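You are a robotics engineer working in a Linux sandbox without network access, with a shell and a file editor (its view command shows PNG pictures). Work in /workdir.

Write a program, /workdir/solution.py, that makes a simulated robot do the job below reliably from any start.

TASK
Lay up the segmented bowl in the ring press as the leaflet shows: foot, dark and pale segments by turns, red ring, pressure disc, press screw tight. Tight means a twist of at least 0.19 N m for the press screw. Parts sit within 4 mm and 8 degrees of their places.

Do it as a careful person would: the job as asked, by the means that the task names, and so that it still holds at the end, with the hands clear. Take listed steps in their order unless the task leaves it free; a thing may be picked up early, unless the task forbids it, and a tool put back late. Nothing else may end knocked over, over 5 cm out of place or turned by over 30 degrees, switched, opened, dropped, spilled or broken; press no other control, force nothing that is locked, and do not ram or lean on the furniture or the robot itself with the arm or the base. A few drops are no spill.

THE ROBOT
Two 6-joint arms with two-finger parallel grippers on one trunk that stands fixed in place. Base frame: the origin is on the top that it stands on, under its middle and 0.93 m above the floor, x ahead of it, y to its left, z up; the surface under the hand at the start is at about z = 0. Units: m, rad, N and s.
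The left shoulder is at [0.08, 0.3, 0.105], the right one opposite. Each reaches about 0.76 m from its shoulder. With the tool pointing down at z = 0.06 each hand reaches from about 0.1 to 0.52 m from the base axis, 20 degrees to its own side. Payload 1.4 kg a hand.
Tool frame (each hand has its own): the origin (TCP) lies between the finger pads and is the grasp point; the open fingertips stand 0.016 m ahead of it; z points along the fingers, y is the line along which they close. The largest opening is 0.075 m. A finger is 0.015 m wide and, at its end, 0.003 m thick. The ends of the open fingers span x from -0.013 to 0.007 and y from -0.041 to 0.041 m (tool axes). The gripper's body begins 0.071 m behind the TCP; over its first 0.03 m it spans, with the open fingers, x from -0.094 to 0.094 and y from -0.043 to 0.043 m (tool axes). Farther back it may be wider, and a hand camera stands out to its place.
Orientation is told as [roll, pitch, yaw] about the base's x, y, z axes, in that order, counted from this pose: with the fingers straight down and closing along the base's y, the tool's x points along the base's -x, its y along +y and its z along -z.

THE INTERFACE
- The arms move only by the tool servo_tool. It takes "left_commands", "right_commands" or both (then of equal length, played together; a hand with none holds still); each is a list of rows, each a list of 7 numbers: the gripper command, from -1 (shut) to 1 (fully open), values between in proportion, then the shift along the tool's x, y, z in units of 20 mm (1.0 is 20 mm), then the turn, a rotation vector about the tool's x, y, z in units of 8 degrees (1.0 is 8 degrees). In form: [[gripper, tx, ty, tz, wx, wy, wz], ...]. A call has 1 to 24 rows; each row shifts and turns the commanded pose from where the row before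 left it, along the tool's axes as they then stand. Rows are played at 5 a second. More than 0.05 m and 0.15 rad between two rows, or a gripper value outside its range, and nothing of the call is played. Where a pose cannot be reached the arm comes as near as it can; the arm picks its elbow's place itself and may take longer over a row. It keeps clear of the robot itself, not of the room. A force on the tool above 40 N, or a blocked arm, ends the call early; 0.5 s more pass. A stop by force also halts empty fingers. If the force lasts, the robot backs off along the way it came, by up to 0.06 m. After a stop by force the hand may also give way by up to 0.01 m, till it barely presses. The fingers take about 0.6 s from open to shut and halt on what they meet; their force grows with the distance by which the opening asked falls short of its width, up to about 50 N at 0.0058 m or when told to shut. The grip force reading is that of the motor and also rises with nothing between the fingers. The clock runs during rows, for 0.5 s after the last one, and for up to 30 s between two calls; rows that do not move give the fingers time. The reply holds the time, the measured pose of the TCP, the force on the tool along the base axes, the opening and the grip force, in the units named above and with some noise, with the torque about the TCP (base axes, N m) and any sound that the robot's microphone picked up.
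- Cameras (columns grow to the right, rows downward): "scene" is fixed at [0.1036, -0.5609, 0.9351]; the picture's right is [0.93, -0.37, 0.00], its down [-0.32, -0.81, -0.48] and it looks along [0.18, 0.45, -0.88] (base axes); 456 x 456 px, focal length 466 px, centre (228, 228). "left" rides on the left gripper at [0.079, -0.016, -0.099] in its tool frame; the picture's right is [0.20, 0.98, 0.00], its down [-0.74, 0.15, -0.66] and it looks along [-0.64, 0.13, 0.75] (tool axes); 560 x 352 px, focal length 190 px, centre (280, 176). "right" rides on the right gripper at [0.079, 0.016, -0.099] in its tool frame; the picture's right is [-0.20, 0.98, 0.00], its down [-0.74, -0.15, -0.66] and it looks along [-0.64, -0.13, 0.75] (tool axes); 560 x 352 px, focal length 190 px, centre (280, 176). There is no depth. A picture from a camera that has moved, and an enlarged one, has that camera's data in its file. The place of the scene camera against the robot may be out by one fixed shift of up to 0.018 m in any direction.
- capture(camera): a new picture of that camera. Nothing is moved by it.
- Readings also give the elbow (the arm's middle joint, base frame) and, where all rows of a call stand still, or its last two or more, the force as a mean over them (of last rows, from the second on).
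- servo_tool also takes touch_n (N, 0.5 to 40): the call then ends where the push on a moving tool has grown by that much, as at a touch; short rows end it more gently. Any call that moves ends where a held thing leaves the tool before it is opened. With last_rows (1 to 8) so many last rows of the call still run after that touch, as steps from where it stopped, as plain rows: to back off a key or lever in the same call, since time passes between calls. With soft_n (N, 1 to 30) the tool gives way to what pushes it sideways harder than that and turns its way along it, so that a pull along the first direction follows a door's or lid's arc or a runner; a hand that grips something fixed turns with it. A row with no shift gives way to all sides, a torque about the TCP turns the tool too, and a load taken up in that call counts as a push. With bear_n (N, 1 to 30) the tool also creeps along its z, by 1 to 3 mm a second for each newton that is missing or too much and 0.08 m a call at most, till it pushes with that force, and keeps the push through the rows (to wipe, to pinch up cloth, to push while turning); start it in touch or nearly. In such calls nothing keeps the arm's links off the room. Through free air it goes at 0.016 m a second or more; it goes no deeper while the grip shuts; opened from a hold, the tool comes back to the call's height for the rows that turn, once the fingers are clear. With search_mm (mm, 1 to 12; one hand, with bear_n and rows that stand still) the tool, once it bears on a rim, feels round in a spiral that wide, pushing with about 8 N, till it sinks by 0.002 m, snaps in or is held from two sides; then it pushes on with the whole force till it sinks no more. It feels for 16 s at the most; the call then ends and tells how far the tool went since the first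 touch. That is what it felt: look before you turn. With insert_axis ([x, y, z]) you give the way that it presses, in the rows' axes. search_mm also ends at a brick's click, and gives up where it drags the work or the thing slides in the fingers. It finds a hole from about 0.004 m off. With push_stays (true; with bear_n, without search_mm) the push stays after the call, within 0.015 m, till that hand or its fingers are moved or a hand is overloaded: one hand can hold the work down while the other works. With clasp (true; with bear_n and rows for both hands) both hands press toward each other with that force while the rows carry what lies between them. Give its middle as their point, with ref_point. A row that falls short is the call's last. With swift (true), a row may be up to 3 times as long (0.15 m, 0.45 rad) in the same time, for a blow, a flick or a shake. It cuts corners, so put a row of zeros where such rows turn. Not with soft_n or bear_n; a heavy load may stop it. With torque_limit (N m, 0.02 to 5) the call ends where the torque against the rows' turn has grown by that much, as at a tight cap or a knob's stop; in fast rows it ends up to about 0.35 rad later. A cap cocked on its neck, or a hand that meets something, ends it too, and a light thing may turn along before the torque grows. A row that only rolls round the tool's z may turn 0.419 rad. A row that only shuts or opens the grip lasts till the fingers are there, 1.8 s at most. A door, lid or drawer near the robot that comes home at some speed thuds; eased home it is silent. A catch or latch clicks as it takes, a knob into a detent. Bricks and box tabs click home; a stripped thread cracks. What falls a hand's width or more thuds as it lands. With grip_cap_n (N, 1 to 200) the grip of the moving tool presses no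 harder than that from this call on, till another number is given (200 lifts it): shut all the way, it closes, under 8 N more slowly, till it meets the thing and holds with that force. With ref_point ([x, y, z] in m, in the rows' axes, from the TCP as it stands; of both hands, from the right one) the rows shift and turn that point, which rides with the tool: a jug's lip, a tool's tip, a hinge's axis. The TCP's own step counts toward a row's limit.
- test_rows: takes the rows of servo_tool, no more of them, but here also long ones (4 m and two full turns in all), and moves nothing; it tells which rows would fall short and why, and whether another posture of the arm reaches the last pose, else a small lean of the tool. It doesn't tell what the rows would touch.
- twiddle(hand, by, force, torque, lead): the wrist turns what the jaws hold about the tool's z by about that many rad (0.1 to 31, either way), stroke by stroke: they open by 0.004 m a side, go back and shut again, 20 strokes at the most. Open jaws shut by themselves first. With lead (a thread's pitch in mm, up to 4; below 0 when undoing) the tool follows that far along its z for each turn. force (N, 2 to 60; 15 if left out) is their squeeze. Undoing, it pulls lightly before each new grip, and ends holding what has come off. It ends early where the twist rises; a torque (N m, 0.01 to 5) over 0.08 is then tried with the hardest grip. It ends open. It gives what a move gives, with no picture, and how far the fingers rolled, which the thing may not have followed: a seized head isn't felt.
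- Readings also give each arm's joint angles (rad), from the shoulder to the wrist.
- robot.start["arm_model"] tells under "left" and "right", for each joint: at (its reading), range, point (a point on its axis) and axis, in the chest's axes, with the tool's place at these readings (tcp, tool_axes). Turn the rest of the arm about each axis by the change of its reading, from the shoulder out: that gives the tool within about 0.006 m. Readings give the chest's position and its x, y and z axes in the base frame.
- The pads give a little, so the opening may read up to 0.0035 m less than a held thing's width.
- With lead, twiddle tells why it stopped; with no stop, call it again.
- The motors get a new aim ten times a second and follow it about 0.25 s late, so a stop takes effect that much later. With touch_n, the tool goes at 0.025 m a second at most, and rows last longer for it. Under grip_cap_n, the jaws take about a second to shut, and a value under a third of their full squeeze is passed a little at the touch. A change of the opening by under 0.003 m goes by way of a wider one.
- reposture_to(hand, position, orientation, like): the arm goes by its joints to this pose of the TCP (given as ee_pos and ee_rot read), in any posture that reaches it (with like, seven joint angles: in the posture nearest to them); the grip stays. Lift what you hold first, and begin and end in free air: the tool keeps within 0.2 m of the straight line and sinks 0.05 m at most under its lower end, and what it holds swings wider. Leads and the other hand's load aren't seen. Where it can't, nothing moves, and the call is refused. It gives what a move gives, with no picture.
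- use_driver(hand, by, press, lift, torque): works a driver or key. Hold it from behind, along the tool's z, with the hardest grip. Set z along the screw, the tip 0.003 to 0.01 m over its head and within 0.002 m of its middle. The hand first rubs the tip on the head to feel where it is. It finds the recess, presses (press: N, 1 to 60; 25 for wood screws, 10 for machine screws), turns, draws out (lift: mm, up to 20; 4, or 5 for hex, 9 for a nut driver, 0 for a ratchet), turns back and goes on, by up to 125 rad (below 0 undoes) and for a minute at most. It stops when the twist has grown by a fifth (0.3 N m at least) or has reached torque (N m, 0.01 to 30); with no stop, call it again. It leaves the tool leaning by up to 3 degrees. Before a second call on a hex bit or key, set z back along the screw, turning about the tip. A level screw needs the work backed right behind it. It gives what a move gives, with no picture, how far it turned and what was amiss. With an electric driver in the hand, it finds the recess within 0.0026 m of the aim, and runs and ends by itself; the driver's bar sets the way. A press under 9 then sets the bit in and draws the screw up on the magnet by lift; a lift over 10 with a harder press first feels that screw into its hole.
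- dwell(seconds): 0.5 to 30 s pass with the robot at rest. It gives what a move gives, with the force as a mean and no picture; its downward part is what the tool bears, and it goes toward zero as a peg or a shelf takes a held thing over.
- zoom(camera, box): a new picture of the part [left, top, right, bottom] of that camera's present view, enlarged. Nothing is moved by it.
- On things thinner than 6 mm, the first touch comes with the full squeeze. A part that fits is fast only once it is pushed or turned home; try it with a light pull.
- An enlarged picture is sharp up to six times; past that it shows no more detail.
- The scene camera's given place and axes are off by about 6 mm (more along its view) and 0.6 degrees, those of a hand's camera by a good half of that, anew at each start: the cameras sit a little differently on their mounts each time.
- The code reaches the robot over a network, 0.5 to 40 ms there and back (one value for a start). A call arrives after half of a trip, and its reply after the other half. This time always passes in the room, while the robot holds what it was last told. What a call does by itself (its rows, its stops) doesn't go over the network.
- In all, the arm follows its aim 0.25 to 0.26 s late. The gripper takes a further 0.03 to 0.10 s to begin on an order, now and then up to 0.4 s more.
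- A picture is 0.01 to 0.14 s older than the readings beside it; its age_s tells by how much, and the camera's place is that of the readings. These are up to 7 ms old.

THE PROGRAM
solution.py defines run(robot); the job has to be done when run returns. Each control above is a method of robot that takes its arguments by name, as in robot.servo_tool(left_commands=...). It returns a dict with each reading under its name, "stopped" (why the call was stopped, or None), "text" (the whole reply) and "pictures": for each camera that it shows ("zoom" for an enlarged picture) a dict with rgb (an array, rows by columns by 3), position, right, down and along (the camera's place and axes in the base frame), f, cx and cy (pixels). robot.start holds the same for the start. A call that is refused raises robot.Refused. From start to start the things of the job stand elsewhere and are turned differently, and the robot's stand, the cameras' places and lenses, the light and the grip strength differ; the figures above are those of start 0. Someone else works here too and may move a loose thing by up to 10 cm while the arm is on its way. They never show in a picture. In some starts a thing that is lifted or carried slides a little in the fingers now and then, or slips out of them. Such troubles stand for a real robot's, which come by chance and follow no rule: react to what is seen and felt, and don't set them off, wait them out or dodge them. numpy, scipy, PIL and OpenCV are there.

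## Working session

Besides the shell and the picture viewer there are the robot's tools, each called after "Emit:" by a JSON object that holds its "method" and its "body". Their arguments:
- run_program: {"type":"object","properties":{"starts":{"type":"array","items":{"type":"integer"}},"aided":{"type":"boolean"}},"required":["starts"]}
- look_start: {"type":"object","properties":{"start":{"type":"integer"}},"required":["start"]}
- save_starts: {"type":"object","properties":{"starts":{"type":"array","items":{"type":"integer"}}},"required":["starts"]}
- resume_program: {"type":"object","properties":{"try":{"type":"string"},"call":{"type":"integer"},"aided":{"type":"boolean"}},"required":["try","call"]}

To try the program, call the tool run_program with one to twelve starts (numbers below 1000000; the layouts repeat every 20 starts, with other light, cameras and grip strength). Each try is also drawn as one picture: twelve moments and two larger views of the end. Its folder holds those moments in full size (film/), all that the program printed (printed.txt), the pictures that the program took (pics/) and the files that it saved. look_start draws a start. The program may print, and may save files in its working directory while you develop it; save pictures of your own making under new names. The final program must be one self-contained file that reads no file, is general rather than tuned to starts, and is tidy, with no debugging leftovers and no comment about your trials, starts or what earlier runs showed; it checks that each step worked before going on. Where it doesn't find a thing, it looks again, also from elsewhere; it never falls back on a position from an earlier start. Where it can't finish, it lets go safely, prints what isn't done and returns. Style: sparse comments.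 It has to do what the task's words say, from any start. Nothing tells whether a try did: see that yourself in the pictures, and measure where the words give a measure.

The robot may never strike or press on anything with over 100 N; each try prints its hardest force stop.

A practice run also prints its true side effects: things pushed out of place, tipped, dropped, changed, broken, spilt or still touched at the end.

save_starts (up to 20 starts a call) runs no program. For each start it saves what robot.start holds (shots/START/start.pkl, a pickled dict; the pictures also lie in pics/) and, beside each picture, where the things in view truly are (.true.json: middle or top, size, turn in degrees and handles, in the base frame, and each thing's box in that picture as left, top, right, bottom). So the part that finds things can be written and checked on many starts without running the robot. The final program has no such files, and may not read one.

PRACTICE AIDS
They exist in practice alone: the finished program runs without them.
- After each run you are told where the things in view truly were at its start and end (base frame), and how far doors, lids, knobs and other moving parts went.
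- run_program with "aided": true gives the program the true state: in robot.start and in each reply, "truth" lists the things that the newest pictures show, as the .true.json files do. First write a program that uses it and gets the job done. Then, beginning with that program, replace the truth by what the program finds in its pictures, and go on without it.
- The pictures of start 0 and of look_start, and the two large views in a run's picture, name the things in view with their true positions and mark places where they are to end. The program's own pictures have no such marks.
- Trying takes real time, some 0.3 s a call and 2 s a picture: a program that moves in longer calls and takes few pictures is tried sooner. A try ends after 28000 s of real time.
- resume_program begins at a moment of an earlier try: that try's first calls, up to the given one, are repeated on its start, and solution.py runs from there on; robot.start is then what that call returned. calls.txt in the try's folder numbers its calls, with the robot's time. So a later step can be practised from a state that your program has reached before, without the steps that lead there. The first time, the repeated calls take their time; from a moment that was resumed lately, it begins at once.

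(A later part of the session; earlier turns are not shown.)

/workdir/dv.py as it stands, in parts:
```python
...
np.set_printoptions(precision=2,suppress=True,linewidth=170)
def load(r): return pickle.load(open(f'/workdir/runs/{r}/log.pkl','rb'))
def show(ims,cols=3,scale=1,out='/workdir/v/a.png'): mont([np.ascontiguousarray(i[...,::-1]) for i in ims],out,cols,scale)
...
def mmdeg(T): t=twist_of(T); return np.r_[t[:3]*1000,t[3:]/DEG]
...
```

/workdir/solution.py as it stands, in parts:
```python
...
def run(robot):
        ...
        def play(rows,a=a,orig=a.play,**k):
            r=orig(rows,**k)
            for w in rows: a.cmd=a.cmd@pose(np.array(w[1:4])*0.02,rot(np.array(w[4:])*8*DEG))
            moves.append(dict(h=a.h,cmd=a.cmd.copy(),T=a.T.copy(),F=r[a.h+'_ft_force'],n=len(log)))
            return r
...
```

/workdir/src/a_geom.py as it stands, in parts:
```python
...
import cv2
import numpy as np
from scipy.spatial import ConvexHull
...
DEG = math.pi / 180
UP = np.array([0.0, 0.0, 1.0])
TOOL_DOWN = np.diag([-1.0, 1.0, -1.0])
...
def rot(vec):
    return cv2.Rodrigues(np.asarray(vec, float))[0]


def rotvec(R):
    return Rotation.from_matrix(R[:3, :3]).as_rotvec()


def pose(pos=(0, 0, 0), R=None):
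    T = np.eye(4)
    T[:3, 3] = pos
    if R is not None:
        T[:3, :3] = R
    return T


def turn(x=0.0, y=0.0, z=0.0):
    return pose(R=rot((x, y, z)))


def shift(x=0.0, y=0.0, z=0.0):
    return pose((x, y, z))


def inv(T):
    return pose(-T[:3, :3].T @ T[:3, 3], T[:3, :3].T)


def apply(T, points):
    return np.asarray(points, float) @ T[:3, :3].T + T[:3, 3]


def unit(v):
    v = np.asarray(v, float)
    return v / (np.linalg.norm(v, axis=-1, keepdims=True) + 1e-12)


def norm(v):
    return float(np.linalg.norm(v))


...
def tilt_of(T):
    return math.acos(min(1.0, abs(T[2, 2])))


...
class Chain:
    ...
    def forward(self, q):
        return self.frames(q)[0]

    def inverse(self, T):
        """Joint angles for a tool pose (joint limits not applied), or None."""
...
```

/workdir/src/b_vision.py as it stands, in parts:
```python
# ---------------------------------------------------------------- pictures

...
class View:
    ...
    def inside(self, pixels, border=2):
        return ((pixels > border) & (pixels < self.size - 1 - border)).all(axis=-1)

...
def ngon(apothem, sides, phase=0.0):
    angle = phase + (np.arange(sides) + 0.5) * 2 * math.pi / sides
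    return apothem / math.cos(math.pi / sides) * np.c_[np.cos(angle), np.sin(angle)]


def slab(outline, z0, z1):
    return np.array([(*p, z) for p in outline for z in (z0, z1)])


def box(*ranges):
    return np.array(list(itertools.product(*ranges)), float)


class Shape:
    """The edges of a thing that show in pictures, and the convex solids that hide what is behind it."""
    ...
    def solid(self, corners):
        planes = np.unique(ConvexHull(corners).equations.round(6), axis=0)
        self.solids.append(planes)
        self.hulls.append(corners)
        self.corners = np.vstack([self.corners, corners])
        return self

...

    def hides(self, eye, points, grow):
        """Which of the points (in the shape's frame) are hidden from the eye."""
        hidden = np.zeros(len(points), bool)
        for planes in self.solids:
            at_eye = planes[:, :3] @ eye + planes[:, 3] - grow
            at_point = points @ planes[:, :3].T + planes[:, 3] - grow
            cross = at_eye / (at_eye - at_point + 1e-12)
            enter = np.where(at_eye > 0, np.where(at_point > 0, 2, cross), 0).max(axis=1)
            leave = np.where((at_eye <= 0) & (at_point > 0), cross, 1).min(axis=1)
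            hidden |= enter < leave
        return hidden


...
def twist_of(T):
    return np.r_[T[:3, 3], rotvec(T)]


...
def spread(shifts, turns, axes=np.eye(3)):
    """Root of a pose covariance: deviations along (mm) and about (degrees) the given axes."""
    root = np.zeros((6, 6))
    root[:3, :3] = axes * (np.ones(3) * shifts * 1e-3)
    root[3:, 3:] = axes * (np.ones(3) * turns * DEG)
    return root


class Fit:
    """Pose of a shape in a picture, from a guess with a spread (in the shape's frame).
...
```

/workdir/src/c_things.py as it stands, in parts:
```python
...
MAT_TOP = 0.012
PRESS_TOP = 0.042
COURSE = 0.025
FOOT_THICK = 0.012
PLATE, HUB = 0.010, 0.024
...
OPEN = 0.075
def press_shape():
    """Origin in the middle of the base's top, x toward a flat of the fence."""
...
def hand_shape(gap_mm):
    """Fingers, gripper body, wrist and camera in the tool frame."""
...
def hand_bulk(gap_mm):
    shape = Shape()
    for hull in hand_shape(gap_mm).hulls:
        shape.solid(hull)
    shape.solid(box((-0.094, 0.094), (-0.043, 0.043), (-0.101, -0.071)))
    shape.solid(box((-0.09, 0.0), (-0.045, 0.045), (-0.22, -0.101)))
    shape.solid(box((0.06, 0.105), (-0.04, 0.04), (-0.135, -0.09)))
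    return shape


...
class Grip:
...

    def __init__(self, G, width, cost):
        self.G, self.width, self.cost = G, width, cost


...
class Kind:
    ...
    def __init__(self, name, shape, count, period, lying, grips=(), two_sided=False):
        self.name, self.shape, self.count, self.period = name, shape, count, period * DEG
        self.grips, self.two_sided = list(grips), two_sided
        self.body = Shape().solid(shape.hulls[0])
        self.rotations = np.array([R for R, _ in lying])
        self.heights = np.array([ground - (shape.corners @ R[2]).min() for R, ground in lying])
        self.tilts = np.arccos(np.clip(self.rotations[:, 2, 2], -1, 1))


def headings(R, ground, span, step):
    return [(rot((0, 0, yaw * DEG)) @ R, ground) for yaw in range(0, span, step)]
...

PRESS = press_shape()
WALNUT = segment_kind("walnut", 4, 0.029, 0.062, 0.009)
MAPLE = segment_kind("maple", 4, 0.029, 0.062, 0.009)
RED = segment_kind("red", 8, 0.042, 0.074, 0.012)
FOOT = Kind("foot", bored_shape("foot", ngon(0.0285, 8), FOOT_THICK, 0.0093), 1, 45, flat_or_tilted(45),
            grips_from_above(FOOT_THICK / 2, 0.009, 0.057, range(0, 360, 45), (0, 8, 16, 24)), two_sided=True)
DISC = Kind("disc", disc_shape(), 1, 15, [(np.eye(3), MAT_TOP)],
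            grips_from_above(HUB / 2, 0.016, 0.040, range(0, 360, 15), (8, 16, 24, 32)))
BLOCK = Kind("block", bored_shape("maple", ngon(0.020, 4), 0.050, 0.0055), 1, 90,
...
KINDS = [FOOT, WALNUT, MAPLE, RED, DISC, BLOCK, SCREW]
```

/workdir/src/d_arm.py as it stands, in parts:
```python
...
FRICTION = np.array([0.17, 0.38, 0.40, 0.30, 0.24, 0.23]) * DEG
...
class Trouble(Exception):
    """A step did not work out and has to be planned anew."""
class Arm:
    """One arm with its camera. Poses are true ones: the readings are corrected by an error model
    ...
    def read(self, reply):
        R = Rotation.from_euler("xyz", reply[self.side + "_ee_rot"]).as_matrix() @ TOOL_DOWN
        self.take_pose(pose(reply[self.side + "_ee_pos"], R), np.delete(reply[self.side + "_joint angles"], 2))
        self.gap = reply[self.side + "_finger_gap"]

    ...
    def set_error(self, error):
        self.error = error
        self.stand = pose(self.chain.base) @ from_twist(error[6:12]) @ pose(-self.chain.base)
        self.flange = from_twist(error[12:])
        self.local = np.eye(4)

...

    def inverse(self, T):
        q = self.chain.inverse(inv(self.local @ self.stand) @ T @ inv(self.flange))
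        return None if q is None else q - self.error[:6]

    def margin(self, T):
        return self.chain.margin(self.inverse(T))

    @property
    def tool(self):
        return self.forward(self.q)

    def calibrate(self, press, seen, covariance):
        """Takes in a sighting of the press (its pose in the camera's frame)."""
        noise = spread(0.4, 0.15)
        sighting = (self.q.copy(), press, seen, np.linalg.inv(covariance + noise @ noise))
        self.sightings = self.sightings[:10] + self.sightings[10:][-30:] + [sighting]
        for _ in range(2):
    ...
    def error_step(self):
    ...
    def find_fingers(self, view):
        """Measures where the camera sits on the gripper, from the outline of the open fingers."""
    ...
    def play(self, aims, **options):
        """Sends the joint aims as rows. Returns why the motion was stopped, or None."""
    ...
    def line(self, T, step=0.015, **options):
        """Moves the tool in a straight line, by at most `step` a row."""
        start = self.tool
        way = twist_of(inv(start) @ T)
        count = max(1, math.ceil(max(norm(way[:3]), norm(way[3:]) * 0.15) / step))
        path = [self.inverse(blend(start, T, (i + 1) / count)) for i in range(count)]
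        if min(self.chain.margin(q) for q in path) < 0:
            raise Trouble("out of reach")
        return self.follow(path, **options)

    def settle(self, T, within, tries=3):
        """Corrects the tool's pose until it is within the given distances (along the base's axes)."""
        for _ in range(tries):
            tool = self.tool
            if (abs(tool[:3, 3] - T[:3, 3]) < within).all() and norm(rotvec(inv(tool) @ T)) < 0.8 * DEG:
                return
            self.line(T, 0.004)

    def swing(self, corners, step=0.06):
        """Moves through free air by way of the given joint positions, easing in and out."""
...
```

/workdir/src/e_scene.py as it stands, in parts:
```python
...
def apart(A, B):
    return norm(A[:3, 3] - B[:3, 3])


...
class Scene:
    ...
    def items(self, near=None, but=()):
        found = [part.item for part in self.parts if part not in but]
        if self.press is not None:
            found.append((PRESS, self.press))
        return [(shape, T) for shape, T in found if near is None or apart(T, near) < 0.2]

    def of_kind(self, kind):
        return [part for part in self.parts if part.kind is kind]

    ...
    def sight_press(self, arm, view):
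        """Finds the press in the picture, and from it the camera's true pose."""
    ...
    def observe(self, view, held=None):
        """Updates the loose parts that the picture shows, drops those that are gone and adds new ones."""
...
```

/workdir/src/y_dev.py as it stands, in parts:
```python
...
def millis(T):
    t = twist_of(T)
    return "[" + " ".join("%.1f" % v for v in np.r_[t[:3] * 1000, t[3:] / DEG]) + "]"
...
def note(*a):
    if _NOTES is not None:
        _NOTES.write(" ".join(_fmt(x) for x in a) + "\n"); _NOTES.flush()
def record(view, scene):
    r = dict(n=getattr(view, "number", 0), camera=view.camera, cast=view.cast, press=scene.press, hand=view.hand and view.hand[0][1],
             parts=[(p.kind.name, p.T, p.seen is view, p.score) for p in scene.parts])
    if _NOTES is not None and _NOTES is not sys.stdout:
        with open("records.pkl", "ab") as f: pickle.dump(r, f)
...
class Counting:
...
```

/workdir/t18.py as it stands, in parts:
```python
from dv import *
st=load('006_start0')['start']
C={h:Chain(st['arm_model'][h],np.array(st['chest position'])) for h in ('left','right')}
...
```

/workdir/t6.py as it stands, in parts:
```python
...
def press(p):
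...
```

```bash
cd /workdir; python - <<'EOF'
s=open('src/b_vision.py').read()
s=s.replace('''    def hides(self, eye, points, grow):
''','''    @functools.cached_property
    def skin(self):
        """Points along the edges of the solids."""
        points = [self.corners]
        for hull in self.hulls:
            for i, j in {tuple(sorted(pair)) for face in ConvexHull(hull).simplices for pair in zip(face, face[[1, 2, 0]])}:
                count = int(norm(hull[i] - hull[j]) / 0.009)
                points.append(np.linspace(hull[i], hull[j], count + 2)[1:-1])
        points = np.vstack(points)
        return points[np.unique((points / 0.003).round(), axis=0, return_index=True)[1]]

    def distance(self, points):
        """Least distance of the points (in the shape's frame) from the solids; negative inside."""
        low, high = self.corners.min(axis=0) - FAR, self.corners.max(axis=0) + FAR
        points = points[((points > low) & (points < high)).all(axis=1)]
        if not len(points):
            return FAR
        return min((points @ planes[:, :3].T + planes[:, 3]).max(axis=1).min() for planes in self.solids)

    def hides(self, eye, points, grow):
''')
s=s.replace('''def slab(outline''','''FAR = 0.03


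def slab(outline''')
open('src/b_vision.py','w').write(s)
s=open('src/c_things.py').read()
s=s.replace('''    shape.solid(box((-0.094, 0.094), (-0.043, 0.043), (-0.101, -0.071)))
''','''    shape.solid(box((-0.097, 0.097), (-0.046, 0.046), (-0.101, -0.068)))
''')
s=s.replace('''PRESS = press_shape()
''','''PRESS = press_shape()
# Round the press: the leaflet behind it and the clutter at both ends of the table.
KEEP_OUT = [Shape().solid(np.array([(x, y, z) for y in (-0.25, 0.25) for x, z in
                                    ((0.225, -0.05), (0.29, 0.2), (0.33, 0.2), (0.33, -0.05))]))]
KEEP_OUT += [Shape().solid(box((-0.25, 0.25), (0.6 * side, 0.63 * side), (-0.05, 0.2))) for side in (1, -1)]
STANDS = [Shape().solid(box((-0.08, 0.04), (-0.06, 0.06), (0, 0.4)))]
STANDS += [Shape().solid(box((0.02, 0.10), (0.26 * side, 0.34 * side), (0, 0.15))) for side in (1, -1)]
''')
open('src/c_things.py','w').write(s)
s=open('src/d_arm.py').read()
s=s.replace('''    @property
    def tool(self):''','''    def eased(self, T, margin=2 * DEG):
        """The pose, leaned outward as little as it takes to be in reach, and that lean."""
        across = unit(np.cross(T[:3, 3] - self.chain.base, UP))
        for lean in np.r_[0:12, 12:60:3] * DEG:
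            leaned = pose(T[:3, 3], rot(across * lean) @ T[:3, :3])
            if self.margin(leaned) > margin:
                return leaned, lean
        return T, math.pi

    @property
    def tool(self):''')
open('src/d_arm.py','w').write(s)
EOF
cat > src/f_plan.py <<'EOF'
# ---------------------------------------------------------------- planning

def clearance(shape, T, items):
    """Least distance of a shape from the (shape, pose) pairs, up to FAR."""
    least = FAR
    for other, U in items:
        between = inv(U) @ T
        corners = apply(between, shape.corners)
        if (corners.min(0) < other.corners.max(0) + least).all() and (corners.max(0) > other.corners.min(0) - least).all():
            least = min(least, other.distance(apply(between, shape.skin)),
                        shape.distance(apply(inv(between), other.skin)))
    return least


def lowest(shape, T):
    return apply(T, shape.corners)[:, 2].min()


class Move:
    """Who takes which part how, and where it goes (None: to its goal)."""

    def __init__(self, cost, arm, part, grip, stop=None):
        self.cost, self.arm, self.part, self.grip, self.stop = cost, arm, part, grip, stop


class Planner:
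    def __init__(self, scene, arms):
        self.scene, self.arms = scene, arms

    def obstacles(self, but=()):
        fixed = [(shape, np.eye(4)) for shape in STANDS]
        if self.scene.press is not None:
            fixed += [(shape, self.scene.press) for shape in KEEP_OUT]
        return self.scene.items(but=but) + fixed

    def reach_cost(self, arm, tool, rise=0.03):
        """How awkward a tool pose is for an arm that also has to rise from it; None if out of reach."""
        margin = min(arm.margin(tool), arm.margin(shift(z=rise / 2) @ tool))
        if margin < 2.5 * DEG or arm.margin(shift(z=rise) @ tool) < -4 * DEG:
            return None
        return (6 * DEG / margin) ** 1.5

    def room_cost(self, tool, T, part, gap):
        """How tight it is for the hand at a part that rests at T; None if too tight."""
        hand = hand_bulk(round(gap * 1000))
        others = self.obstacles([part])
        room = min(lowest(hand, tool) - lowest(part.kind.shape, T), clearance(hand, tool, others))
        if room > 0.0005:
            room = min(room, clearance(hand, shift(z=0.02) @ tool, others))
        return None if room < 0.0005 else 0.004 / (room + 0.001)

    def opening(self, part, T, grip):
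        """The widest useful opening for taking a part at T, and what it costs; None if the hand has no room."""
        for extra, penalty in ((0.013, 0), (0.009, 0.5), (0.006, 1.5)):
            gap = min(OPEN, grip.width + extra)
            cost = self.room_cost(T @ grip.G, T, part, gap)
            if cost is not None and (cost < 1.2 or extra < 0.01):
                return gap, cost + penalty
        return None

    def pick_cost(self, arm, part, T, grip):
        cost = self.reach_cost(arm, T @ grip.G)
        found = None if cost is None else self.opening(part, T, grip)
        return found and cost + found[1] + grip.cost

    def best_goal(self, arm, part, goals, G, width):
        """The cheapest of the goal poses for a part held by G, with its cost; None if there is none."""
        costs = [(self.reach_cost(arm, T @ G, part.kind.rise), i) for i, T in enumerate(goals)]
        for cost, i in sorted(pair for pair in costs if pair[0] is not None)[:4]:
            if self.room_cost(goals[i] @ G, goals[i], part, width + 0.005) is not None:
                return goals[i], cost
        return None

    def stops(self, part, near):
        """Free, flat places on the mat where a part can be set down, nearest first."""
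        kind = part.kind
        radius = np.linalg.norm(kind.shape.corners[:, :2], axis=1).max()
        cells = int(radius / 0.01) + 1
        flat = cv2.blur(self.scene.mat.astype(np.float32), (2 * cells + 1,) * 2, borderType=cv2.BORDER_CONSTANT)
        closed = cv2.morphologyEx(self.scene.mat.astype(np.uint8), cv2.MORPH_CLOSE, np.ones((5, 5)))
        level = cv2.erode(closed, np.ones((2 * cells + 1,) * 2), borderValue=0) * (flat > 0.5)
        spots = self.scene.cells[::2, ::2][level[::2, ::2] > 0]
        spots = spots[np.argsort(np.linalg.norm(spots[:, :2] - near[:2], axis=1))]
        others, pillar = self.obstacles([part]), Shape().solid(slab(ngon(radius, 8), 0, 0.04))
        free = list(itertools.islice((spot for spot in spots if clearance(pillar, pose(spot), others) > 0.006), 45))
        return [pose(spot + UP * kind.rest[2, 3], rot(UP * yaw * DEG) @ kind.rest[:3, :3])
                for spot in free for yaw in range(0, 360, 30)]

    def plan(self, parts, goals):
        """The next move that brings one of the parts to one of the goals, or nearer to it."""
        kind = parts[0].kind
        finishes = {}
        for arm, grip in itertools.product(self.arms, kind.grips):
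            found = self.best_goal(arm, parts[0], goals, grip.G, grip.width) if grip.final else None
            if found:
                finishes[arm, grip] = found[1] + grip.cost
        starts = []
        for part, arm, grip in itertools.product(parts, self.arms, kind.grips):
            cost = self.pick_cost(arm, part, part.T, grip)
            if cost:
                starts.append(Move(cost + 3 * part.failures, arm, part, grip))
        direct = [Move(move.cost + finishes[move.arm, move.grip], move.arm, move.part, move.grip)
                  for move in starts if (move.arm, move.grip) in finishes]
        best = min(direct, key=lambda move: move.cost, default=None)
        if (best is None or best.cost > 5.5) and starts:
            indirect = self.by_way_of_stop(starts, finishes, goals[0])
            if indirect and (best is None or indirect.cost + 2 < best.cost):
                best = indirect
        return best

    def by_way_of_stop(self, starts, finishes, goal):
        """A move to a place on the mat from which the goal can be reached, or at least a nearer one."""
        starts = sorted(starts, key=lambda move: move.cost)[:40]
        part = starts[0].part
        stops = self.stops(part, np.array([0.25, 0.6 * goal[1, 3]]))
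        onward = []
        for T in stops:
            costs = [(self.reach_cost(arm, T @ grip.G), cost, i) for i, ((arm, grip), cost) in enumerate(finishes.items())]
            costs = [(reach + cost, i) for reach, cost, i in costs if reach is not None]
            onward += [(cost, T, list(finishes)[i]) for cost, i in sorted(costs)[:2]]
        onward.sort(key=lambda option: option[0])
        options = []
        for cost, T, finish in onward[:250]:
            for move in starts:
                reach = self.reach_cost(move.arm, T @ move.grip.G)
                if reach is not None:
                    options.append((cost + move.cost + reach, T, move, finish))
        options.sort(key=lambda option: option[0])
        best = None
        for cost, T, move, (arm, grip) in options[:150]:
            if best and cost + 0.6 > best.cost:
                break
            leave = self.room_cost(T @ move.grip.G, T, move.part, move.grip.width + 0.01)
            take = leave and self.opening(move.part, T, grip)
            if take and (best is None or cost + leave + take[1] < best.cost):
                best = Move(cost + leave + take[1], move.arm, move.part, move.grip, T)
        for move in starts if best is None else ():
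            T = self.any_stop(move.arm, move.part, move.grip.G, move.grip.width, stops)
            if T is not None and apart(T, move.part.T) > 0.03:
                return Move(move.cost + 20, move.arm, move.part, move.grip, T)
        return best

    def any_stop(self, arm, part, G, width, stops):
        costs = [(self.reach_cost(arm, T @ G), i) for i, T in enumerate(stops)]
        for _, i in sorted((cost + i / 100, i) for cost, i in costs if cost is not None)[:60]:
            if self.room_cost(stops[i] @ G, stops[i], part, width + 0.01) is not None:
                return stops[i]
        return None

    def route(self, arm, goal):
        """Joint positions by way of which the arm gets to `goal` high enough over everything."""
        others = self.obstacles([arm.held])
        others += [(hand_bulk(75), other.tool) for other in self.arms if other is not arm]
        moving = [(hand_bulk(round(max(arm.gap, arm.opening) * 1000)), np.eye(4))]
        if arm.held:
            moving.append((arm.held.kind.shape, arm.hold))

        def room(q):
            tool = arm.forward(q)
            return min(min(clearance(shape, tool @ T, others), lowest(shape, tool @ T) - MAT_TOP) for shape, T in moving)

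        def raised(q, height):
            T = arm.forward(q)
            up = max(0.0, height - T[2, 3]) / norm(T[:2, 3] - arm.chain.base[:2])
            return q - (0, min(up, 35 * DEG), 0, 0, 0, 0)

        ends = np.array([room(arm.q), room(goal)])
        best = None
        for height in (0, 0.11, 0.14, 0.17, 0.21, 0.25, 0.3):
            corners = [arm.q, raised(arm.q, height), raised(goal, height), goal]
            path = np.vstack([np.linspace(a, b, 1 + math.ceil(abs(b - a).max() / (6 * DEG) + apart(
                arm.forward(a), arm.forward(b)) / 0.03), endpoint=False) for a, b in zip(corners, corners[1:])])
            worst = FAR
            for q in path:
                gone = np.array([abs(q - end).max() for end in (arm.q, goal)])
                worst = min(worst, room(q) - min(0.018, *(ends - 0.002 + 0.02 * gone)))
                if best and worst < best[0]:
                    break
            if best is None or worst > best[0]:
                best = worst, corners[1:]
            if worst >= 0:
                break
        note("route", height, best[0], ends)  # dev
        return best[1]
EOF
python - <<'EOF'
s=open('/workdir/src/c_things.py').read()
s=s.replace('''    def __init__(self, G, width, cost):
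        self.G, self.width, self.cost = G, width, cost
''','''    def __init__(self, G, width, cost, final=True):
        self.G, self.width, self.cost, self.final = G, width, cost, final
''')
s=s.replace('''        self.tilts = np.arccos(np.clip(self.rotations[:, 2, 2], -1, 1))
''','''        self.tilts = np.arccos(np.clip(self.rotations[:, 2, 2], -1, 1))
        self.rest = shift(z=-shape.corners[:, 2].min())
        self.rise = 0.03
''')
open('/workdir/src/c_things.py','w').write(s)
EOF
cat > src/g_job.py <<'EOF'
# ---------------------------------------------------------------- the job

class Place:
    """Where a part belongs, in the press's frame."""

    def __init__(self, name, kind, T):
        self.name, self.kind, self.T = name, kind, T
        self.part = None


def ring_place(number, kind, apothem, bottom, phase):
    T = turn(z=(number * 45 + phase - 90) * DEG) @ shift(0, apothem, bottom + COURSE / 2)
    return Place(f"{kind.name} segment at {number * 45 + phase} degrees", kind, T)


def lay_up():
    order = (4, 5, 6, 7, 0, 1, 2, 3)
    places = [Place("foot", FOOT, shift(z=FOOT_THICK / 2))]
    places += [ring_place(i, MAPLE if i % 2 else WALNUT, 0.0455, 0, 0) for i in order]
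    places += [ring_place(i, RED, 0.058, COURSE, 22.5) for i in order]
    places.append(Place("pressure disc", DISC, shift(z=2 * COURSE + PLATE + HUB / 2)))
    return places


class Job:
    def __init__(self, robot):
        self.robot = robot
        self.arms = [Arm(robot, "left"), Arm(robot, "right")]
        self.scene = Scene()
        self.planner = Planner(self.scene, self.arms)
        self.places = lay_up()
        self.outlooks = [(arm, q) for arm in self.arms for q in self.high_postures(arm)]

    # ------------------------------------------------------------ getting about

    @staticmethod
    def posture(arm, swing, reach, height, roll):
        way = rot(UP * swing)
        T = pose((*(arm.chain.base + way[:, 0] * reach)[:2], height), way @ rot(UP * roll) @ TOOL_DOWN)
        T, lean = arm.eased(T, 5 * DEG)
        return arm.inverse(T) if lean < 35 * DEG else None

    def high_postures(self, arm):
        grid = itertools.product(range(-80, 51, 16), (0.2, 0.28, 0.36), (-105, -55, 0, 55, 105))
        postures = [self.posture(arm, arm.sign * swing * DEG, reach, 0.18, roll * DEG) for swing, reach, roll in grid]
        return [q for q in postures if q is not None and lowest(hand_bulk(75), arm.forward(q)) > 0.15]

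    def park(self, arm):
        q = self.posture(arm, arm.sign * 18 * DEG, 0.2, 0.19, 0)
        if abs(arm.q - q).max() > 12 * DEG:
            arm.swing(self.planner.route(arm, q))

    def travel(self, arm, q):
        for other in self.arms:
            if other is not arm:
                self.park(other)
        arm.local = np.eye(4)
        arm.swing(self.planner.route(arm, q))

    def travel_over(self, arm, T, height):
        arm.local = np.eye(4)
        over, lean = arm.eased(shift(z=height) @ T)
        if lean > 1:
            raise Trouble("out of reach")
        self.travel(arm, arm.inverse(over))

    def rise(self, arm, height, step=0.01):
        arm.line(arm.eased(shift(z=height) @ arm.tool, 0.5 * DEG)[0], step)

    # ------------------------------------------------------------ looking

    def in_sight(self, arm, q, points):
        """How well the camera would see each of the points from a posture, from 0 to 1."""
        tool = arm.forward(q)
        camera = tool @ arm.mount
        local = apply(inv(camera), points)
        far = np.linalg.norm(local, axis=1)
        seen = (abs(local[:, 0]) < 1.25 * local[:, 2]) & (abs(local[:, 1]) < 0.75 * local[:, 2])
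        seen &= camera[2, 3] - points[:, 2] > 0.5 * far
        seen[seen] = ~hand_shape(75).hides(arm.mount[:3, 3], apply(inv(tool), points[seen]), 0.008)
        return seen * np.clip((0.55 - far) / 0.25, 0, 1)

    def usable_outlooks(self):
        fixed = self.planner.obstacles(self.scene.parts)
        return [(arm, q) for arm, q in self.outlooks if clearance(hand_bulk(75), arm.forward(q), fixed) > 0.015]

    def explore(self, points, wish, tries):
        """Goes from outlook to outlook, each time to where most of the wished-for points show."""
        outlooks = self.usable_outlooks()
        sight = np.array([self.in_sight(arm, q, points) for arm, q in outlooks])
        for _ in range(tries):
            effort = np.array([1 + 0.25 * abs(q - arm.q).max() for arm, q in outlooks])
            best = np.argmax(sight @ wish / effort)
            wish = wish * (1 - 0.9 * sight[best])
            sight[best] = 0
            arm, q = outlooks[best]
            self.travel(arm, q)
            yield arm

    def find_press(self):
        points = box((0.3, 0.4), np.arange(-0.3, 0.31, 0.05), (PRESS_TOP,))
        for arm in self.explore(points, np.exp(-(points[:, 1] / 0.2) ** 2), 12):
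            view = arm.look()
            arm.find_fingers(view)
            if self.scene.sight_press(arm, view):
                return
        raise Trouble("the press is not to be found")

    def calibrate(self, arm):
        """Looks at the press from postures that differ as much as they can."""
        rim = apply(self.scene.press, slab(ngon(0.07, 8), 0, 0.01))
        postures = [q for other, q in self.usable_outlooks() if other is arm]
        sight = np.array([self.in_sight(arm, q, rim).mean() for q in postures])
        for _ in range(9):
            if len(arm.sightings) >= 5 and len(arm.mounts) >= 3:
                return
            new = [min((norm((q - old) * (2, 2, 2, 2, 2, 0.6)) for old, *_ in arm.sightings), default=1) for q in postures]
            best = np.argmax(sight * np.minimum(new, 1.5))
            sight[best] = 0
            self.travel(arm, postures[best])
            arm.find_fingers(arm.look())
            self.scene.sight_press(arm, arm.look(apply(self.scene.press, PRESS.corners), 2.5))
        if len(arm.sightings) < 3:
            raise Trouble(f"the {arm.side} hand cannot make out the press")

    def settle_frame(self):
        """Puts the press where the two arms, taken together, saw it."""
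        named = np.array([arm.chain.base for arm in self.arms])
        found = np.array([apply(arm.stand, arm.chain.base) for arm in self.arms])
        named_across, found_across = named[0] - named[1], found[0] - found[1]
        change = turn(z=math.atan2(named_across[1], named_across[0]) - math.atan2(found_across[1], found_across[0]))
        change[:2, 3] = (named.mean(axis=0) - apply(change, found.mean(axis=0)))[:2]
        self.scene.press = change @ self.scene.press
        for arm in self.arms:
            arm.sightings = [(q, self.scene.press, seen, weight) for q, _, seen, weight in arm.sightings]
            for _ in range(3):
                arm.set_error(arm.error + arm.error_step())

    def missing(self):
        return [kind for kind in KINDS if len(self.scene.of_kind(kind)) < kind.count]

    def survey(self, done, near=None):
        """Looks the table over until `done()`; later rounds look closer."""
        cells = self.scene.cells[::3, ::3].reshape(-1, 3)
        cells = cells[(abs(cells[:, 1] - self.scene.press[1, 3]) < 0.52) & (cells[:, 0] > 0.12) & (cells[:, 0] < 0.57)]
        wish = np.ones(len(cells)) if near is None else 0.03 + np.exp(-np.linalg.norm(cells - near, axis=1) / 0.08)
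        for count, arm in enumerate(self.explore(cells, wish, 22)):
            self.scene.observe(arm.look())
            for x, y in itertools.product((-0.6, 0.6), (-0.4, 0.4)) if count >= 8 else ():
                self.scene.observe(arm.look(apply(arm.tool @ arm.mount, box((x - 0.8, x + 0.8), (y - 0.5, y + 0.5), (1,)))))
            if done():
                return

    def look_at_hold(self, arm, press=False):
        """Measures how the held part sits in the fingers, and where the press is."""
        part = arm.held
        part.T = arm.tool @ arm.hold
        points = apply(part.T, part.kind.shape.corners)
        view = arm.look(np.vstack([points, apply(self.scene.press, PRESS.corners)]) if press else points)
        part.T = arm.tool @ arm.hold
        view.hand = [(hand_shape(round(arm.width * 1000)), arm.tool)]
        others = self.scene.items(part.T, [part])
        axes = arm.hold[:3, :3].T
        fit = Fit(view, part.kind.shape, part.T, spread((2, 1, 2), (1.5, 3, 1.5), axes), others, reaches=(9, 4, 3))
        if fit.score < 0.55:
            for pitch in (0, -15, 15, -30, 30):
                guess = arm.tool @ shift(z=0.008) @ turn(y=pitch * DEG) @ shift(z=-0.008) @ arm.hold
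                other = Fit(view, part.kind.shape, guess, spread((5, 1, 5), (2, 8, 2), axes), others, reaches=(24, 9, 4, 3))
                fit = other if other.score > fit.score + 0.03 else fit
        note("hold", view.number, fit.score, fit.cover, millis(inv(part.T) @ fit.T), "gap", arm.gap)  # dev
        if fit.cover > 0.5:
            part.T, part.seen, part.score = fit.T, view, fit.score
            arm.hold = inv(arm.tool) @ part.T
        sighted = not press or self.scene.sight_press(arm, view)
        record(view, self.scene)  # dev
        if fit.cover <= 0.5 or not sighted:
            raise Trouble("the held part or the press cannot be made out")
        return view

    # ------------------------------------------------------------ taking and setting down

    def pick(self, move):
        arm, part, grip = move.arm, move.part, move.grip
        scene = self.scene
        for _ in range(4):
            found = self.planner.pick_cost(arm, part, part.T, grip) and self.planner.opening(part, part.T, grip)
            if not found:
                raise Trouble("the part lies otherwise than thought")
            arm.opening, before = found[0], part.T
            self.travel_over(arm, part.T @ grip.G, 0.045)
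            view = arm.look()
            scene.observe(view)
            if part not in scene.parts or part.seen is not view:
                part.failures += 1
                raise Trouble("the part is not where it was")
            if apart(before, part.T) < 0.012 and norm(rotvec(inv(before) @ part.T)) < 12 * DEG:
                break
        up = part.T[:3, 2] if tilt_of(part.T) < 50 * DEG else UP
        for height in (0.018, 0):
            found = self.planner.opening(part, part.T, grip)
            if not found:
                raise Trouble("no room for the fingers")
            arm.opening = found[0]
            target = pose(up * height) @ part.T @ grip.G
            if arm.line(arm.eased(target, 0.5 * DEG)[0], 0.01 if height else 0.006):
                raise Trouble("the hand met something")
            view = arm.look(apply(part.T, part.kind.shape.corners * 1.3))
            fit = Fit(view, part.kind.shape, part.T, spread(2, 2), scene.items(part.T, [part]), reaches=(14, 5, 3))
            note("near", view.number, fit.score, fit.cover, millis(inv(part.T) @ fit.T))  # dev
            if fit.cover < 0.55:
                part.failures += 1
                raise Trouble("the part is not where it was")
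            part.T = fit.T
            record(view, scene)  # dev
        arm.settle(part.T @ grip.G, 0.0012, 2)
        note("grasp off", millis(inv(part.T @ grip.G) @ arm.tool))  # dev
        arm.grip(0)
        arm.held, arm.hold, arm.width, part.goal = part, inv(grip.G), grip.width, None
        if not grip.width - 0.005 < arm.gap < grip.width + 0.003:
            part.failures += 1
            self.release(arm, found[0])
            raise Trouble("the grip is not as wide as the part")
        self.rise(arm, 0.03)
        self.check_grip(arm)
        self.look_at_hold(arm)
        note("in hand", millis(grip.G @ arm.hold))  # dev

    def check_grip(self, arm):
        if arm.gap < arm.width - 0.006:
            raise Trouble("the part has slipped out")

    def carry(self, arm, T, step=0.008, **options):
        """Moves the held part in a straight line to T."""
        stopped = arm.line(arm.eased(T @ inv(arm.hold), 0.5 * DEG)[0], step, **options)
        self.check_grip(arm)
        arm.held.T = arm.tool @ arm.hold
        return stopped

    def release(self, arm, opening):
        part, arm.held = arm.held, None
        part.T = arm.tool @ arm.hold
        arm.aim = arm.q + np.clip(arm.aim - arm.q, -FRICTION, FRICTION)
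        arm.grip(opening)
        self.rise(arm, 0.03, 0.006)

    def set_down(self, arm, T):
        """Sets the held part down on the mat."""
        part = arm.held
        self.travel_over(arm, T @ inv(arm.hold), 0.04)
        self.check_grip(arm)
        self.look_at_hold(arm)
        self.scene.observe(arm.look(), part)
        if clearance(part.kind.shape, T, self.scene.items(T, [part])) < 0.002:
            raise Trouble("the place is not free")
        self.carry(arm, shift(z=0.005) @ T)
        self.carry(arm, shift(z=-0.002) @ T, 0.003, free=False)
        note("set down", millis(inv(T) @ part.T))  # dev
        self.release(arm, arm.width + 0.01)
        self.scene.observe(arm.look())

    # ------------------------------------------------------------ laying up

    def goals(self, place):
        T = self.scene.press @ place.T
        return [T @ turn(z=angle) for angle in np.arange(0, 2 * math.pi - 1e-6, place.kind.period)]

    def steer(self, arm, goal, offset, within, rounds=2):
        """Brings the held part to an offset from its goal (in the goal's frame), by sight. Returns its miss."""
        target = goal @ pose(offset)
        for attempt in range(rounds + 1):
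            self.look_at_hold(arm, True)
            miss = twist_of(inv(target) @ arm.held.T)
            note("steer", offset, millis(inv(target) @ arm.held.T))  # dev
            if attempt == rounds or (abs(miss[:3]) < within).all() and norm(miss[3:]) < 1.5 * DEG:
                return miss
            for _ in range(3):
                self.carry(arm, target, 0.004)
                if (abs(apply(inv(target), arm.held.T[:3, 3])) < within).all():
                    break

    def lay(self, arm, place):
        part, kind = arm.held, place.kind
        found = self.planner.best_goal(arm, part, self.goals(place), inv(arm.hold), arm.width)
        if not found:
            raise Trouble("the part cannot be laid as it is held")
        goal = found[0]
        out = {WALNUT: 0.0055, MAPLE: 0.0055, RED: 0.008}.get(kind, 0.0)
        self.travel_over(arm, goal @ shift(y=out) @ inv(arm.hold), 0.045)
        self.check_grip(arm)
        self.look_at_hold(arm, True)
        if out:
            self.carry(arm, goal @ shift(0, out, 0.030))
            self.steer(arm, goal, (0, out, 0.030), (0.001, 0.0015, 0.003), 1)
            self.carry(arm, goal @ shift(0, out, 0.0095), 0.005)
            self.steer(arm, goal, (0, out, 0.0095), (0.001, 0.002, 0.0015), 1)
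            final = 0.0 if kind is RED else 0.0004
            self.carry(arm, goal @ shift(0, final, 0.0095), 0.003)
            self.steer(arm, goal, (0, final, 0.0095), (0.0008, 0.0006, 0.002), 1)
        else:
            final = 0.0
            self.carry(arm, goal @ shift(z=0.008))
            self.steer(arm, goal, (0, 0, 0.008), (0.0005, 0.0005, 0.002))
        self.carry(arm, goal @ shift(0, final, -0.0015), 0.003, free=False)
        self.look_at_hold(arm, True)
        note("seat", millis(inv(goal) @ part.T), arm.reply[arm.side + "_ft_force"])  # dev
        if (inv(goal) @ part.T)[2, 3] > 0.0025 and kind is FOOT:
            axis = arm.tool[:3, :3].T @ -UP
            arm.play([arm.aim] * 3, bear_n=5, search_mm=3, insert_axis=axis.tolist())
            note(arm.reply["text"])  # dev
            arm.aim = arm.q.copy()
            self.look_at_hold(arm, True)
            note("seat", millis(inv(goal) @ part.T), arm.reply[arm.side + "_ft_force"])  # dev
        self.release(arm, arm.width + 0.007)
        part.goal, place.part = place, part
        self.inspect(arm)

    def inspect(self, arm):
        """Measures the parts that have been laid."""
        view = arm.look(apply(self.scene.press, PRESS.corners))
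        self.scene.sight_press(arm, view)
        for place in self.places:
            part = place.part
            if part is None:
                continue
            fit = Fit(view, part.kind.shape, part.T, spread((1.5, 1.5, 1), (1, 1, 2)), self.scene.items(but=[part]), reaches=(7, 4, 3))
            if fit.count > 30 and fit.cover > 0.6:
                part.take(fit, view)
                goal = min(self.goals(place), key=lambda T: norm(rotvec(inv(T) @ part.T)))
                note("   laid", place.name, fit.score, fit.count, millis(inv(goal) @ part.T))  # dev
        record(view, self.scene)  # dev

    def recover(self):
        """Gets the hands free and empty after something went wrong."""
        for arm in self.arms:
            if arm.held and arm.gap < arm.width - 0.006:
                self.scene.parts.remove(arm.held)
                arm.held = None
            if arm.held:
                self.rise(arm, 0.04)
                stops = self.planner.stops(arm.held, arm.tool[:3, 3])
                T = self.planner.any_stop(arm, arm.held, inv(arm.hold), arm.width, stops)
                self.set_down(arm, T)

    def fill(self, place):
        for _ in range(12):
            try:
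                self.recover()
                loose = [part for part in self.scene.of_kind(place.kind) if part.goal is None]
                if not loose:
                    self.survey(lambda: any(part.goal is None for part in self.scene.of_kind(place.kind)))
                    continue
                move = self.planner.plan(loose, self.goals(place))
                if move is None:
                    note("no move")  # dev
                    return False
                note("MOVE", self.robot.t, place.name, move.arm.side, millis(move.part.T), place.kind.grips.index(move.grip), move.cost, move.stop is not None and millis(move.stop))  # dev
                self.pick(move)
                if move.stop is None:
                    self.lay(move.arm, place)
                    return True
                self.set_down(move.arm, move.stop)
            except Trouble as trouble:
                note("TROUBLE", trouble)  # dev
        return False

    def prepare(self):
        for arm in self.arms:
            arm.opening = OPEN
            arm.swing([arm.q - (0, 16 * DEG, 0, 0, 0, 0)])
        self.find_press()
        for arm in self.arms:
            self.calibrate(arm)
        self.settle_frame()
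        self.survey(lambda: not self.missing())
        note("press", millis(self.scene.press), "missing", [kind.name for kind in self.missing()], len(self.scene.parts))  # dev

    def work(self):
        for place in self.places:
            checkpoint(self)  # dev
            if place.part is None and not self.fill(place):
                break
        checkpoint(self)  # dev
        for arm in self.arms:
            self.park(arm)
EOF
cat > src/z_main.py <<'EOF'
def run(robot):
    robot = start_notes(robot)  # dev
    job = restore(robot)  # dev
    if job: return job.work()  # dev
    job = Job(robot)
    job.prepare()
    job.work()
EOF
cat >> src/y_dev.py <<'EOF'
RESUME = None
def start_notes(robot):
    global _NOTES
    _NOTES = open("notes.txt", "w")
    return Counting(robot)
class _Pick(pickle.Pickler):
    def persistent_id(self, o):
        if isinstance(o, Kind): return ("kind", o.name)
        if isinstance(o, Counting): return ("robot", 0)
        if isinstance(o, View): return ("view", 0)
        if isinstance(o, type) and o.__name__ in ("Job", "Arm", "Scene", "Planner", "Place", "Part", "Chain"): return ("class", o.__name__)
def checkpoint(job):
    if _NOTES is None or _NOTES is sys.stdout: return
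    n = sum(p.part is not None for p in job.places)
    note("CHECKPOINT", n, "call", job.robot.count, "t", job.robot.t, "cpu", time.process_time())
    with open("check%02d.pkl" % n, "wb") as f:
        _Pick(f).dump((job, job.robot.start))
def load_check(path, robot):
    class U(pickle.Unpickler):
        def persistent_load(self, i):
            if i[0] == "kind": return next(k for k in KINDS if k.name == i[1])
            if i[0] == "class": return globals()[i[1]]
            return robot if i[0] == "robot" else None
    job, start = U(open(path, "rb")).load()
    robot.start = start
    fresh = lay_up()
    for old, new in zip(job.places, fresh): old.T = new.T
    job.places += fresh[len(job.places):]
    return job
def restore(robot):
    return load_check(RESUME, robot) if RESUME else None
EOF
cat > build.py <<'EOF'
import glob,sys,re
final='final' in sys.argv
parts=[]
for f in sorted(glob.glob('/workdir/src/[a-z]_*.py')):
    if final and 'y_dev' in f: continue
    s=open(f).read()
    if final: s=''.join(l for l in s.splitlines(True) if not l.rstrip().endswith('# dev'))
    parts.append(s.strip('\n')+'\n')
s='\n\n'.join(parts)
for a in sys.argv[1:]:
    if a.endswith('.pkl'): s=s.replace('RESUME = None','RESUME = %r'%('/workdir/runs/'+a))
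compile(s,'solution.py','exec'); open('/workdir/solution.py','w').write(s); print(len(s.splitlines()),'lines')
EOF
sed -i 's/ERROR_SPREAD = .*/ERROR_SPREAD = np.r_[[2 * DEG] * 6, 0.025, 0.025, 0.008, [0.7 * DEG] * 3, [0.001] * 3, [0.4 * DEG] * 3]/' src/d_arm.py
sed -i 's/^import numpy as np/import numpy as np/' src/a_geom.py
python build.py; cat > t19.py <<'EOF'
from dv import *
import dv,sys
dv._NOTES=sys.stdout
D=load('006_start0')
class R: count=0; t=0
r=R(); r.start=D['start']
t0=time.time(); job=Job(r); print(time.time()-t0,len(job.outlooks))
sc=job.scene; A={a.side:a for a in job.arms}; dv._NOTES=None
def look(e):
    a=A[e['hand']]; r.capture=lambda camera:{'pictures':{camera:e['pic']}}; a.gap=e['gap']; a.q=e['q']; return a,a.look()
for e in D['log']:
    if e['tag']=='pressz': a,v=look(e); sc.sight_press(a,v)
job.settle_frame(); print(mmdeg(sc.press),[a.error[6:9]*1e3 for a in job.arms])
for e in D['log']:
    if e['tag']=='survey': a,v=look(e); sc.observe(v)
t0=time.time(); print(len(job.usable_outlooks()),time.time()-t0)
dv._NOTES=sys.stdout
for a in job.arms: a.q=job.posture(a,a.sign*18*DEG,.2,.19,0); print(a.q/DEG)
for pl in job.places:
    t0=time.time(); loose=[p for p in sc.of_kind(pl.kind) if p.goal is None]
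    for k in range(3):
        m=job.planner.plan(loose,job.goals(pl))
        if m is None: print(pl.name,None); break
        print(pl.name,m.arm.side,m.part.T[:3,3]*1e3,pl.kind.grips.index(m.grip),'%.1f'%m.cost,m.stop is not None and millis(m.stop),'%.1fs'%(time.time()-t0))
        if m.stop is None:
            if pl.kind in(FOOT,DISC): t0=time.time(); job.planner.route(m.arm,m.arm.inverse(m.arm.eased(shift(z=.045)@m.part.T@m.grip.G)[0])); print(time.time()-t0)
            m.part.T=job.goals(pl)[0]; m.part.goal=pl; break
        m.part.T=m.stop
EOF
python t19.py
```

```text
1741 lines
0.16534781455993652 270
[351.32  -7.36  42.     0.     0.     1.34] [array([-0.53, -2.9 , -5.43]), array([ 0.39,  1.88, -2.44])]
213 0.06767416000366211
[-17.75  -9.85  97.56  82.27  90.47   2.69]
[-19.76 -12.51  99.18  82.49  87.94   0.89]
foot left [424.03 139.61  25.78] 25 1.0 False 0.3s
route 0 0.012 (0.03 0.03)
0.01465463638305664
walnut segment at 180 degrees left [393.63 239.98  18.59] 8 0.6 False 0.1s
maple segment at 225 degrees left [325.86 319.01  18.75] 8 0.5 False 0.1s
walnut segment at 270 degrees left [322.64 232.42  17.96] 9 1.5 False 0.1s
maple segment at 315 degrees right [250.86 235.86  11.75] 9 0.8 False 0.1s
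walnut segment at 0 degrees left [210.4  348.87  12.8 ] 7 1.5 [300.0 210.0 24.5 0.0 0.0 60.0] 0.4s
walnut segment at 0 degrees left [300.  210.   24.5] 3 0.8 False 0.5s
maple segment at 45 degrees left [279.3  140.85  20.64] 2 0.5 False 0.1sTraceback (most recent call last):
  File "/workdir/t19.py", line 22, in <module>
    m=job.planner.plan(loose,job.goals(pl))
  File "/workdir/src/f_plan.py", line 91, in plan
    kind = parts[0].kind
           ~~~~~^^^
IndexError: list index out of range
```

```bash
cd /workdir; python - <<'EOF'
s=open('src/f_plan.py').read()
s=s.replace('''        if margin < 2.5 * DEG or arm.margin(shift(z=rise) @ tool) < -4 * DEG:
            return None
        return (6 * DEG / margin) ** 1.5
''','''        if margin < 2.5 * DEG or arm.sign * tool[1, 3] < -0.16 or arm.margin(shift(z=rise) @ tool) < -4 * DEG:
            return None
        return (6 * DEG / margin) ** 1.5 + (norm(tool[:2, 3] - arm.chain.base[:2]) / 0.5) ** 6
''')
open('src/f_plan.py','w').write(s)
EOF
python build.py
```

```text
1741 lines
```

Emit:
{"method": "run_program", "body": {"starts": [0]}}

```text
start 0: the program ran to its end; ended at 568 s after 651 calls; force stops 0; side effects: none; picture: runs/008_start0/film.png
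truly, at the start (base frame, m): eight-sided bowl foot middle [0.443, 0.14, 0.018], turned 93.0 degrees; walnut bowl segment middle [0.188, 0.055, 0.013], turned 101.0 degrees; maple bowl segment middle [0.265, 0.23, 0.025], turned -90.0 degrees; walnut bowl segment middle [0.227, 0.344, 0.025], turned -139.0 degrees; maple bowl segment middle [0.29, 0.141, 0.025], turned -2.0 degrees; walnut bowl segment middle [0.335, 0.23, 0.025], turned -90.0 degrees; maple bowl segment middle [0.335, 0.315, 0.025], turned -90.0 degrees; walnut bowl segment middle [0.405, 0.236, 0.025], turned -90.0 degrees; maple bowl segment middle [0.43, 0.311, 0.025], turned 93.0 degrees; red bowl segment middle [0.178, -0.149, 0.013], turned 22.0 degrees; red bowl segment middle [0.269, -0.239, 0.025], turned 123.0 degrees; red bowl segment middle [0.182, -0.294, 0.013], turned 44.0 degrees; red bowl segment middle [0.241, -0.431, 0.013], turned 62.0 degrees; red bowl segment middle [0.358, -0.152, 0.025], turned 0.0 degrees; red bowl segment middle [0.358, -0.217, 0.025], turned 0.0 degrees; red bowl segment middle [0.358, -0.282, 0.025], turned 0.0 degrees
truly, at the end (base frame, m): eight-sided bowl foot middle [0.36, -0.01, 0.048], turned -1.0 degrees; walnut bowl segment middle [0.361, 0.036, 0.055], turned 0.0 degrees; maple bowl segment middle [0.393, 0.022, 0.055], turned -45.0 degrees; walnut bowl segment middle [0.406, -0.01, 0.055], turned -91.0 degrees; maple bowl segment middle [0.392, -0.043, 0.055], turned -136.0 degrees; walnut bowl segment middle [0.314, -0.01, 0.055], turned 90.0 degrees; maple bowl segment middle [0.327, -0.042, 0.055], turned 135.0 degrees; walnut bowl segment middle [0.359, -0.056, 0.055], turned 180.0 degrees; maple bowl segment middle [0.329, 0.023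, 0.055], turned 44.0 degrees; red bowl segment middle [0.413, 0.011, 0.08], turned -68.0 degrees; red bowl segment middle [0.38, -0.065, 0.08], turned -157.0 degrees; red bowl segment middle [0.182, -0.294, 0.013], turned 44.0 degrees; red bowl segment middle [0.336, -0.063, 0.08], turned 158.0 degrees; red bowl segment middle [0.305, -0.031, 0.08], turned 113.0 degrees; red bowl segment middle [0.336, 0.043, 0.08], turned 22.0 degrees; red bowl segment middle [0.382, 0.043, 0.08], turned -23.0 degrees
```

```bash
cd /workdir; grep -E "MOVE|TROUBLE|CHECK|seat|no move|stopped|press \[" runs/008_start0/notes.txt | cut -c1-170
```

```text
press [352.5 -11.5 42.0 0.0 0.0 0.2] missing () 22
CHECKPOINT 0 call 44 t 52.8 cpu 7.59
MOVE 52.8 foot left [436.3 134.6 14.4 -0.8 -1.3 -178.4] 21 1.85 False
seat [1.0 0.8 3.8 0.1 -0.4 0.2] (2.2 -1.5 2.5)
seat [0.3 0.3 3.3 -2.6 2.7 -0.0] (0.2 -0.3 5.1)
CHECKPOINT 1 call 72 t 91.7 cpu 9.47
MOVE 91.7 walnut segment at 180 degrees left [326.5 232.1 21.3 0.5 -0.0 -90.0] 8 0.958 False
seat [0.8 -0.8 -0.6 0.7 -1.3 -0.6] (-0.1 0 0.1)
CHECKPOINT 2 call 98 t 114 cpu 11.1
MOVE 114 maple segment at 225 degrees left [327.2 317.1 22.6 1.9 -1.4 -90.5] 8 0.971 False
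seat [-0.3 -0.5 -0.5 0.4 -1.2 -0.0] (1.1 -1.7 2.6)
CHECKPOINT 3 call 130 t 141 cpu 12.7
MOVE 141 walnut segment at 270 degrees left [398.8 239.1 19.9 0.8 0.4 -89.7] 9 1.76 False
seat [-0.5 -1.1 2.9 0.2 0.0 -0.3] (-2.9 2.6 -1)
CHECKPOINT 4 call 162 t 167 cpu 14.7
MOVE 167 maple segment at 315 degrees right [281.5 137.1 22.0 -0.3 -1.4 -0.9] 7 4.05 False
seat [0.2 -0.4 -1.1 0.3 0.1 0.2] (1 1.6 -0.3)
CHECKPOINT 5 call 193 t 196 cpu 16
MOVE 196 walnut segment at 0 degrees left [213.7 351.5 20.3 0.1 1.1 -138.6] 7 2.36 [260.0 150.0 24.5 -0.0 -0.0 -120.0]
MOVE 215 walnut segment at 0 degrees left [258.3 151.3 22.2 0.5 -0.8 -120.9] 3 1.39 False
seat [2.2 0.4 -1.4 0.5 0.1 0.4] (-1.4 1.4 -0.8)
CHECKPOINT 6 call 240 t 237 cpu 20.1
MOVE 237 maple segment at 45 degrees left [260.3 229.7 21.4 -0.3 -1.2 -89.7] 2 0.921 False
seat [1.4 0.1 0.8 0.4 -0.0 0.1] (1.8 -0.9 1)
CHECKPOINT 7 call 270 t 259 cpu 21.2
MOVE 259 walnut segment at 90 degrees right [177.8 50.8 11.7 4.5 -0.3 99.7] 3 1.35 False
seat [0.3 0.1 1.6 0.4 0.3 -0.2] (-0.8 -1.1 2.6)
CHECKPOINT 8 call 302 t 286 cpu 22.7
MOVE 286 maple segment at 135 degrees left [429.6 314.0 19.3 -0.9 -0.3 94.1] 2 0.932 False
TROUBLE no room for the fingers
MOVE 291 maple segment at 135 degrees left [423.0 312.8 21.1 0.1 -0.1 94.5] 9 1.53 False
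TROUBLE the grip is not as wide as the part
MOVE 305 maple segment at 135 degrees left [422.6 310.5 31.8 0.0 -0.5 93.3] 9 4.37 False
seat [1.6 0.2 0.4 -0.8 -0.6 -0.4] (1.1 -0.6 2.5)
CHECKPOINT 9 call 349 t 328 cpu 25.5
MOVE 328 red segment at 202.5 degrees right [348.0 -152.8 18.1 0.8 7.2 0.8] 2 0.799 False
seat [2.6 0.9 -1.3 0.5 -0.2 0.2] (-0.2 -0.4 1)
CHECKPOINT 10 call 379 t 353 cpu 27.4
MOVE 353 red segment at 247.5 degrees right [234.2 -427.1 14.7 3.0 -9.8 63.1] 8 0.647 False
seat [0.3 0.0 -2.3 0.1 -0.4 0.4] (0.4 0.2 2.2)
CHECKPOINT 11 call 406 t 377 cpu 29
MOVE 377 red segment at 292.5 degrees right [261.9 -241.7 20.0 -0.4 0.2 123.3] 8 0.841 False
seat [-1.2 -0.1 0.5 -0.2 0.3 -0.1] (2.9 1.9 1.1)
CHECKPOINT 12 call 435 t 399 cpu 30.4
MOVE 399 red segment at 337.5 degrees right [346.0 -430.8 5.5 0.1 -0.1 -147.0] 9 1.28 False
TROUBLE the held part or the press cannot be made out
MOVE 424 red segment at 337.5 degrees right [460.1 -108.9 20.3 1.4 2.1 -149.2] 9 1.77 False
TROUBLE the held part or the press cannot be made out
MOVE 448 red segment at 337.5 degrees right [462.1 -108.2 20.4 1.4 2.0 -149.0] 9 1.78 False
TROUBLE the held part or the press cannot be made out
MOVE 472 red segment at 337.5 degrees right [463.0 -109.2 20.4 1.4 2.0 -148.6] 9 1.77 False
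seat [-1.4 -2.7 -1.5 -0.8 -0.3 0.5] (1 0.6 0.5)
CHECKPOINT 13 call 552 t 493 cpu 36.4
MOVE 493 red segment at 22.5 degrees right [178.2 -151.5 19.8 9.7 -6.0 17.7] 0 3.71 False
seat [1.2 0.1 -0.8 0.5 0.0 0.2] (2.2 0.6 1.1)
CHECKPOINT 14 call 587 t 519 cpu 38.6
MOVE 519 red segment at 67.5 degrees right [358.1 -283.4 20.5 -0.2 -0.3 0.2] 4 2.76 False
seat [1.9 -0.4 -0.6 -0.2 -0.6 -0.4] (2.4 3.2 1.9)
CHECKPOINT 15 call 621 t 544 cpu 40.1
MOVE 544 red segment at 112.5 degrees right [353.5 -219.4 19.4 -0.1 -0.6 -0.1] 3 1.23 False
seat [0.9 0.5 -2.1 0.4 0.4 0.3] (-1.3 -1.5 0.1)
CHECKPOINT 16 call 650 t 565 cpu 41.5
no move
CHECKPOINT 16 call 650 t 565 cpu 41.6
```

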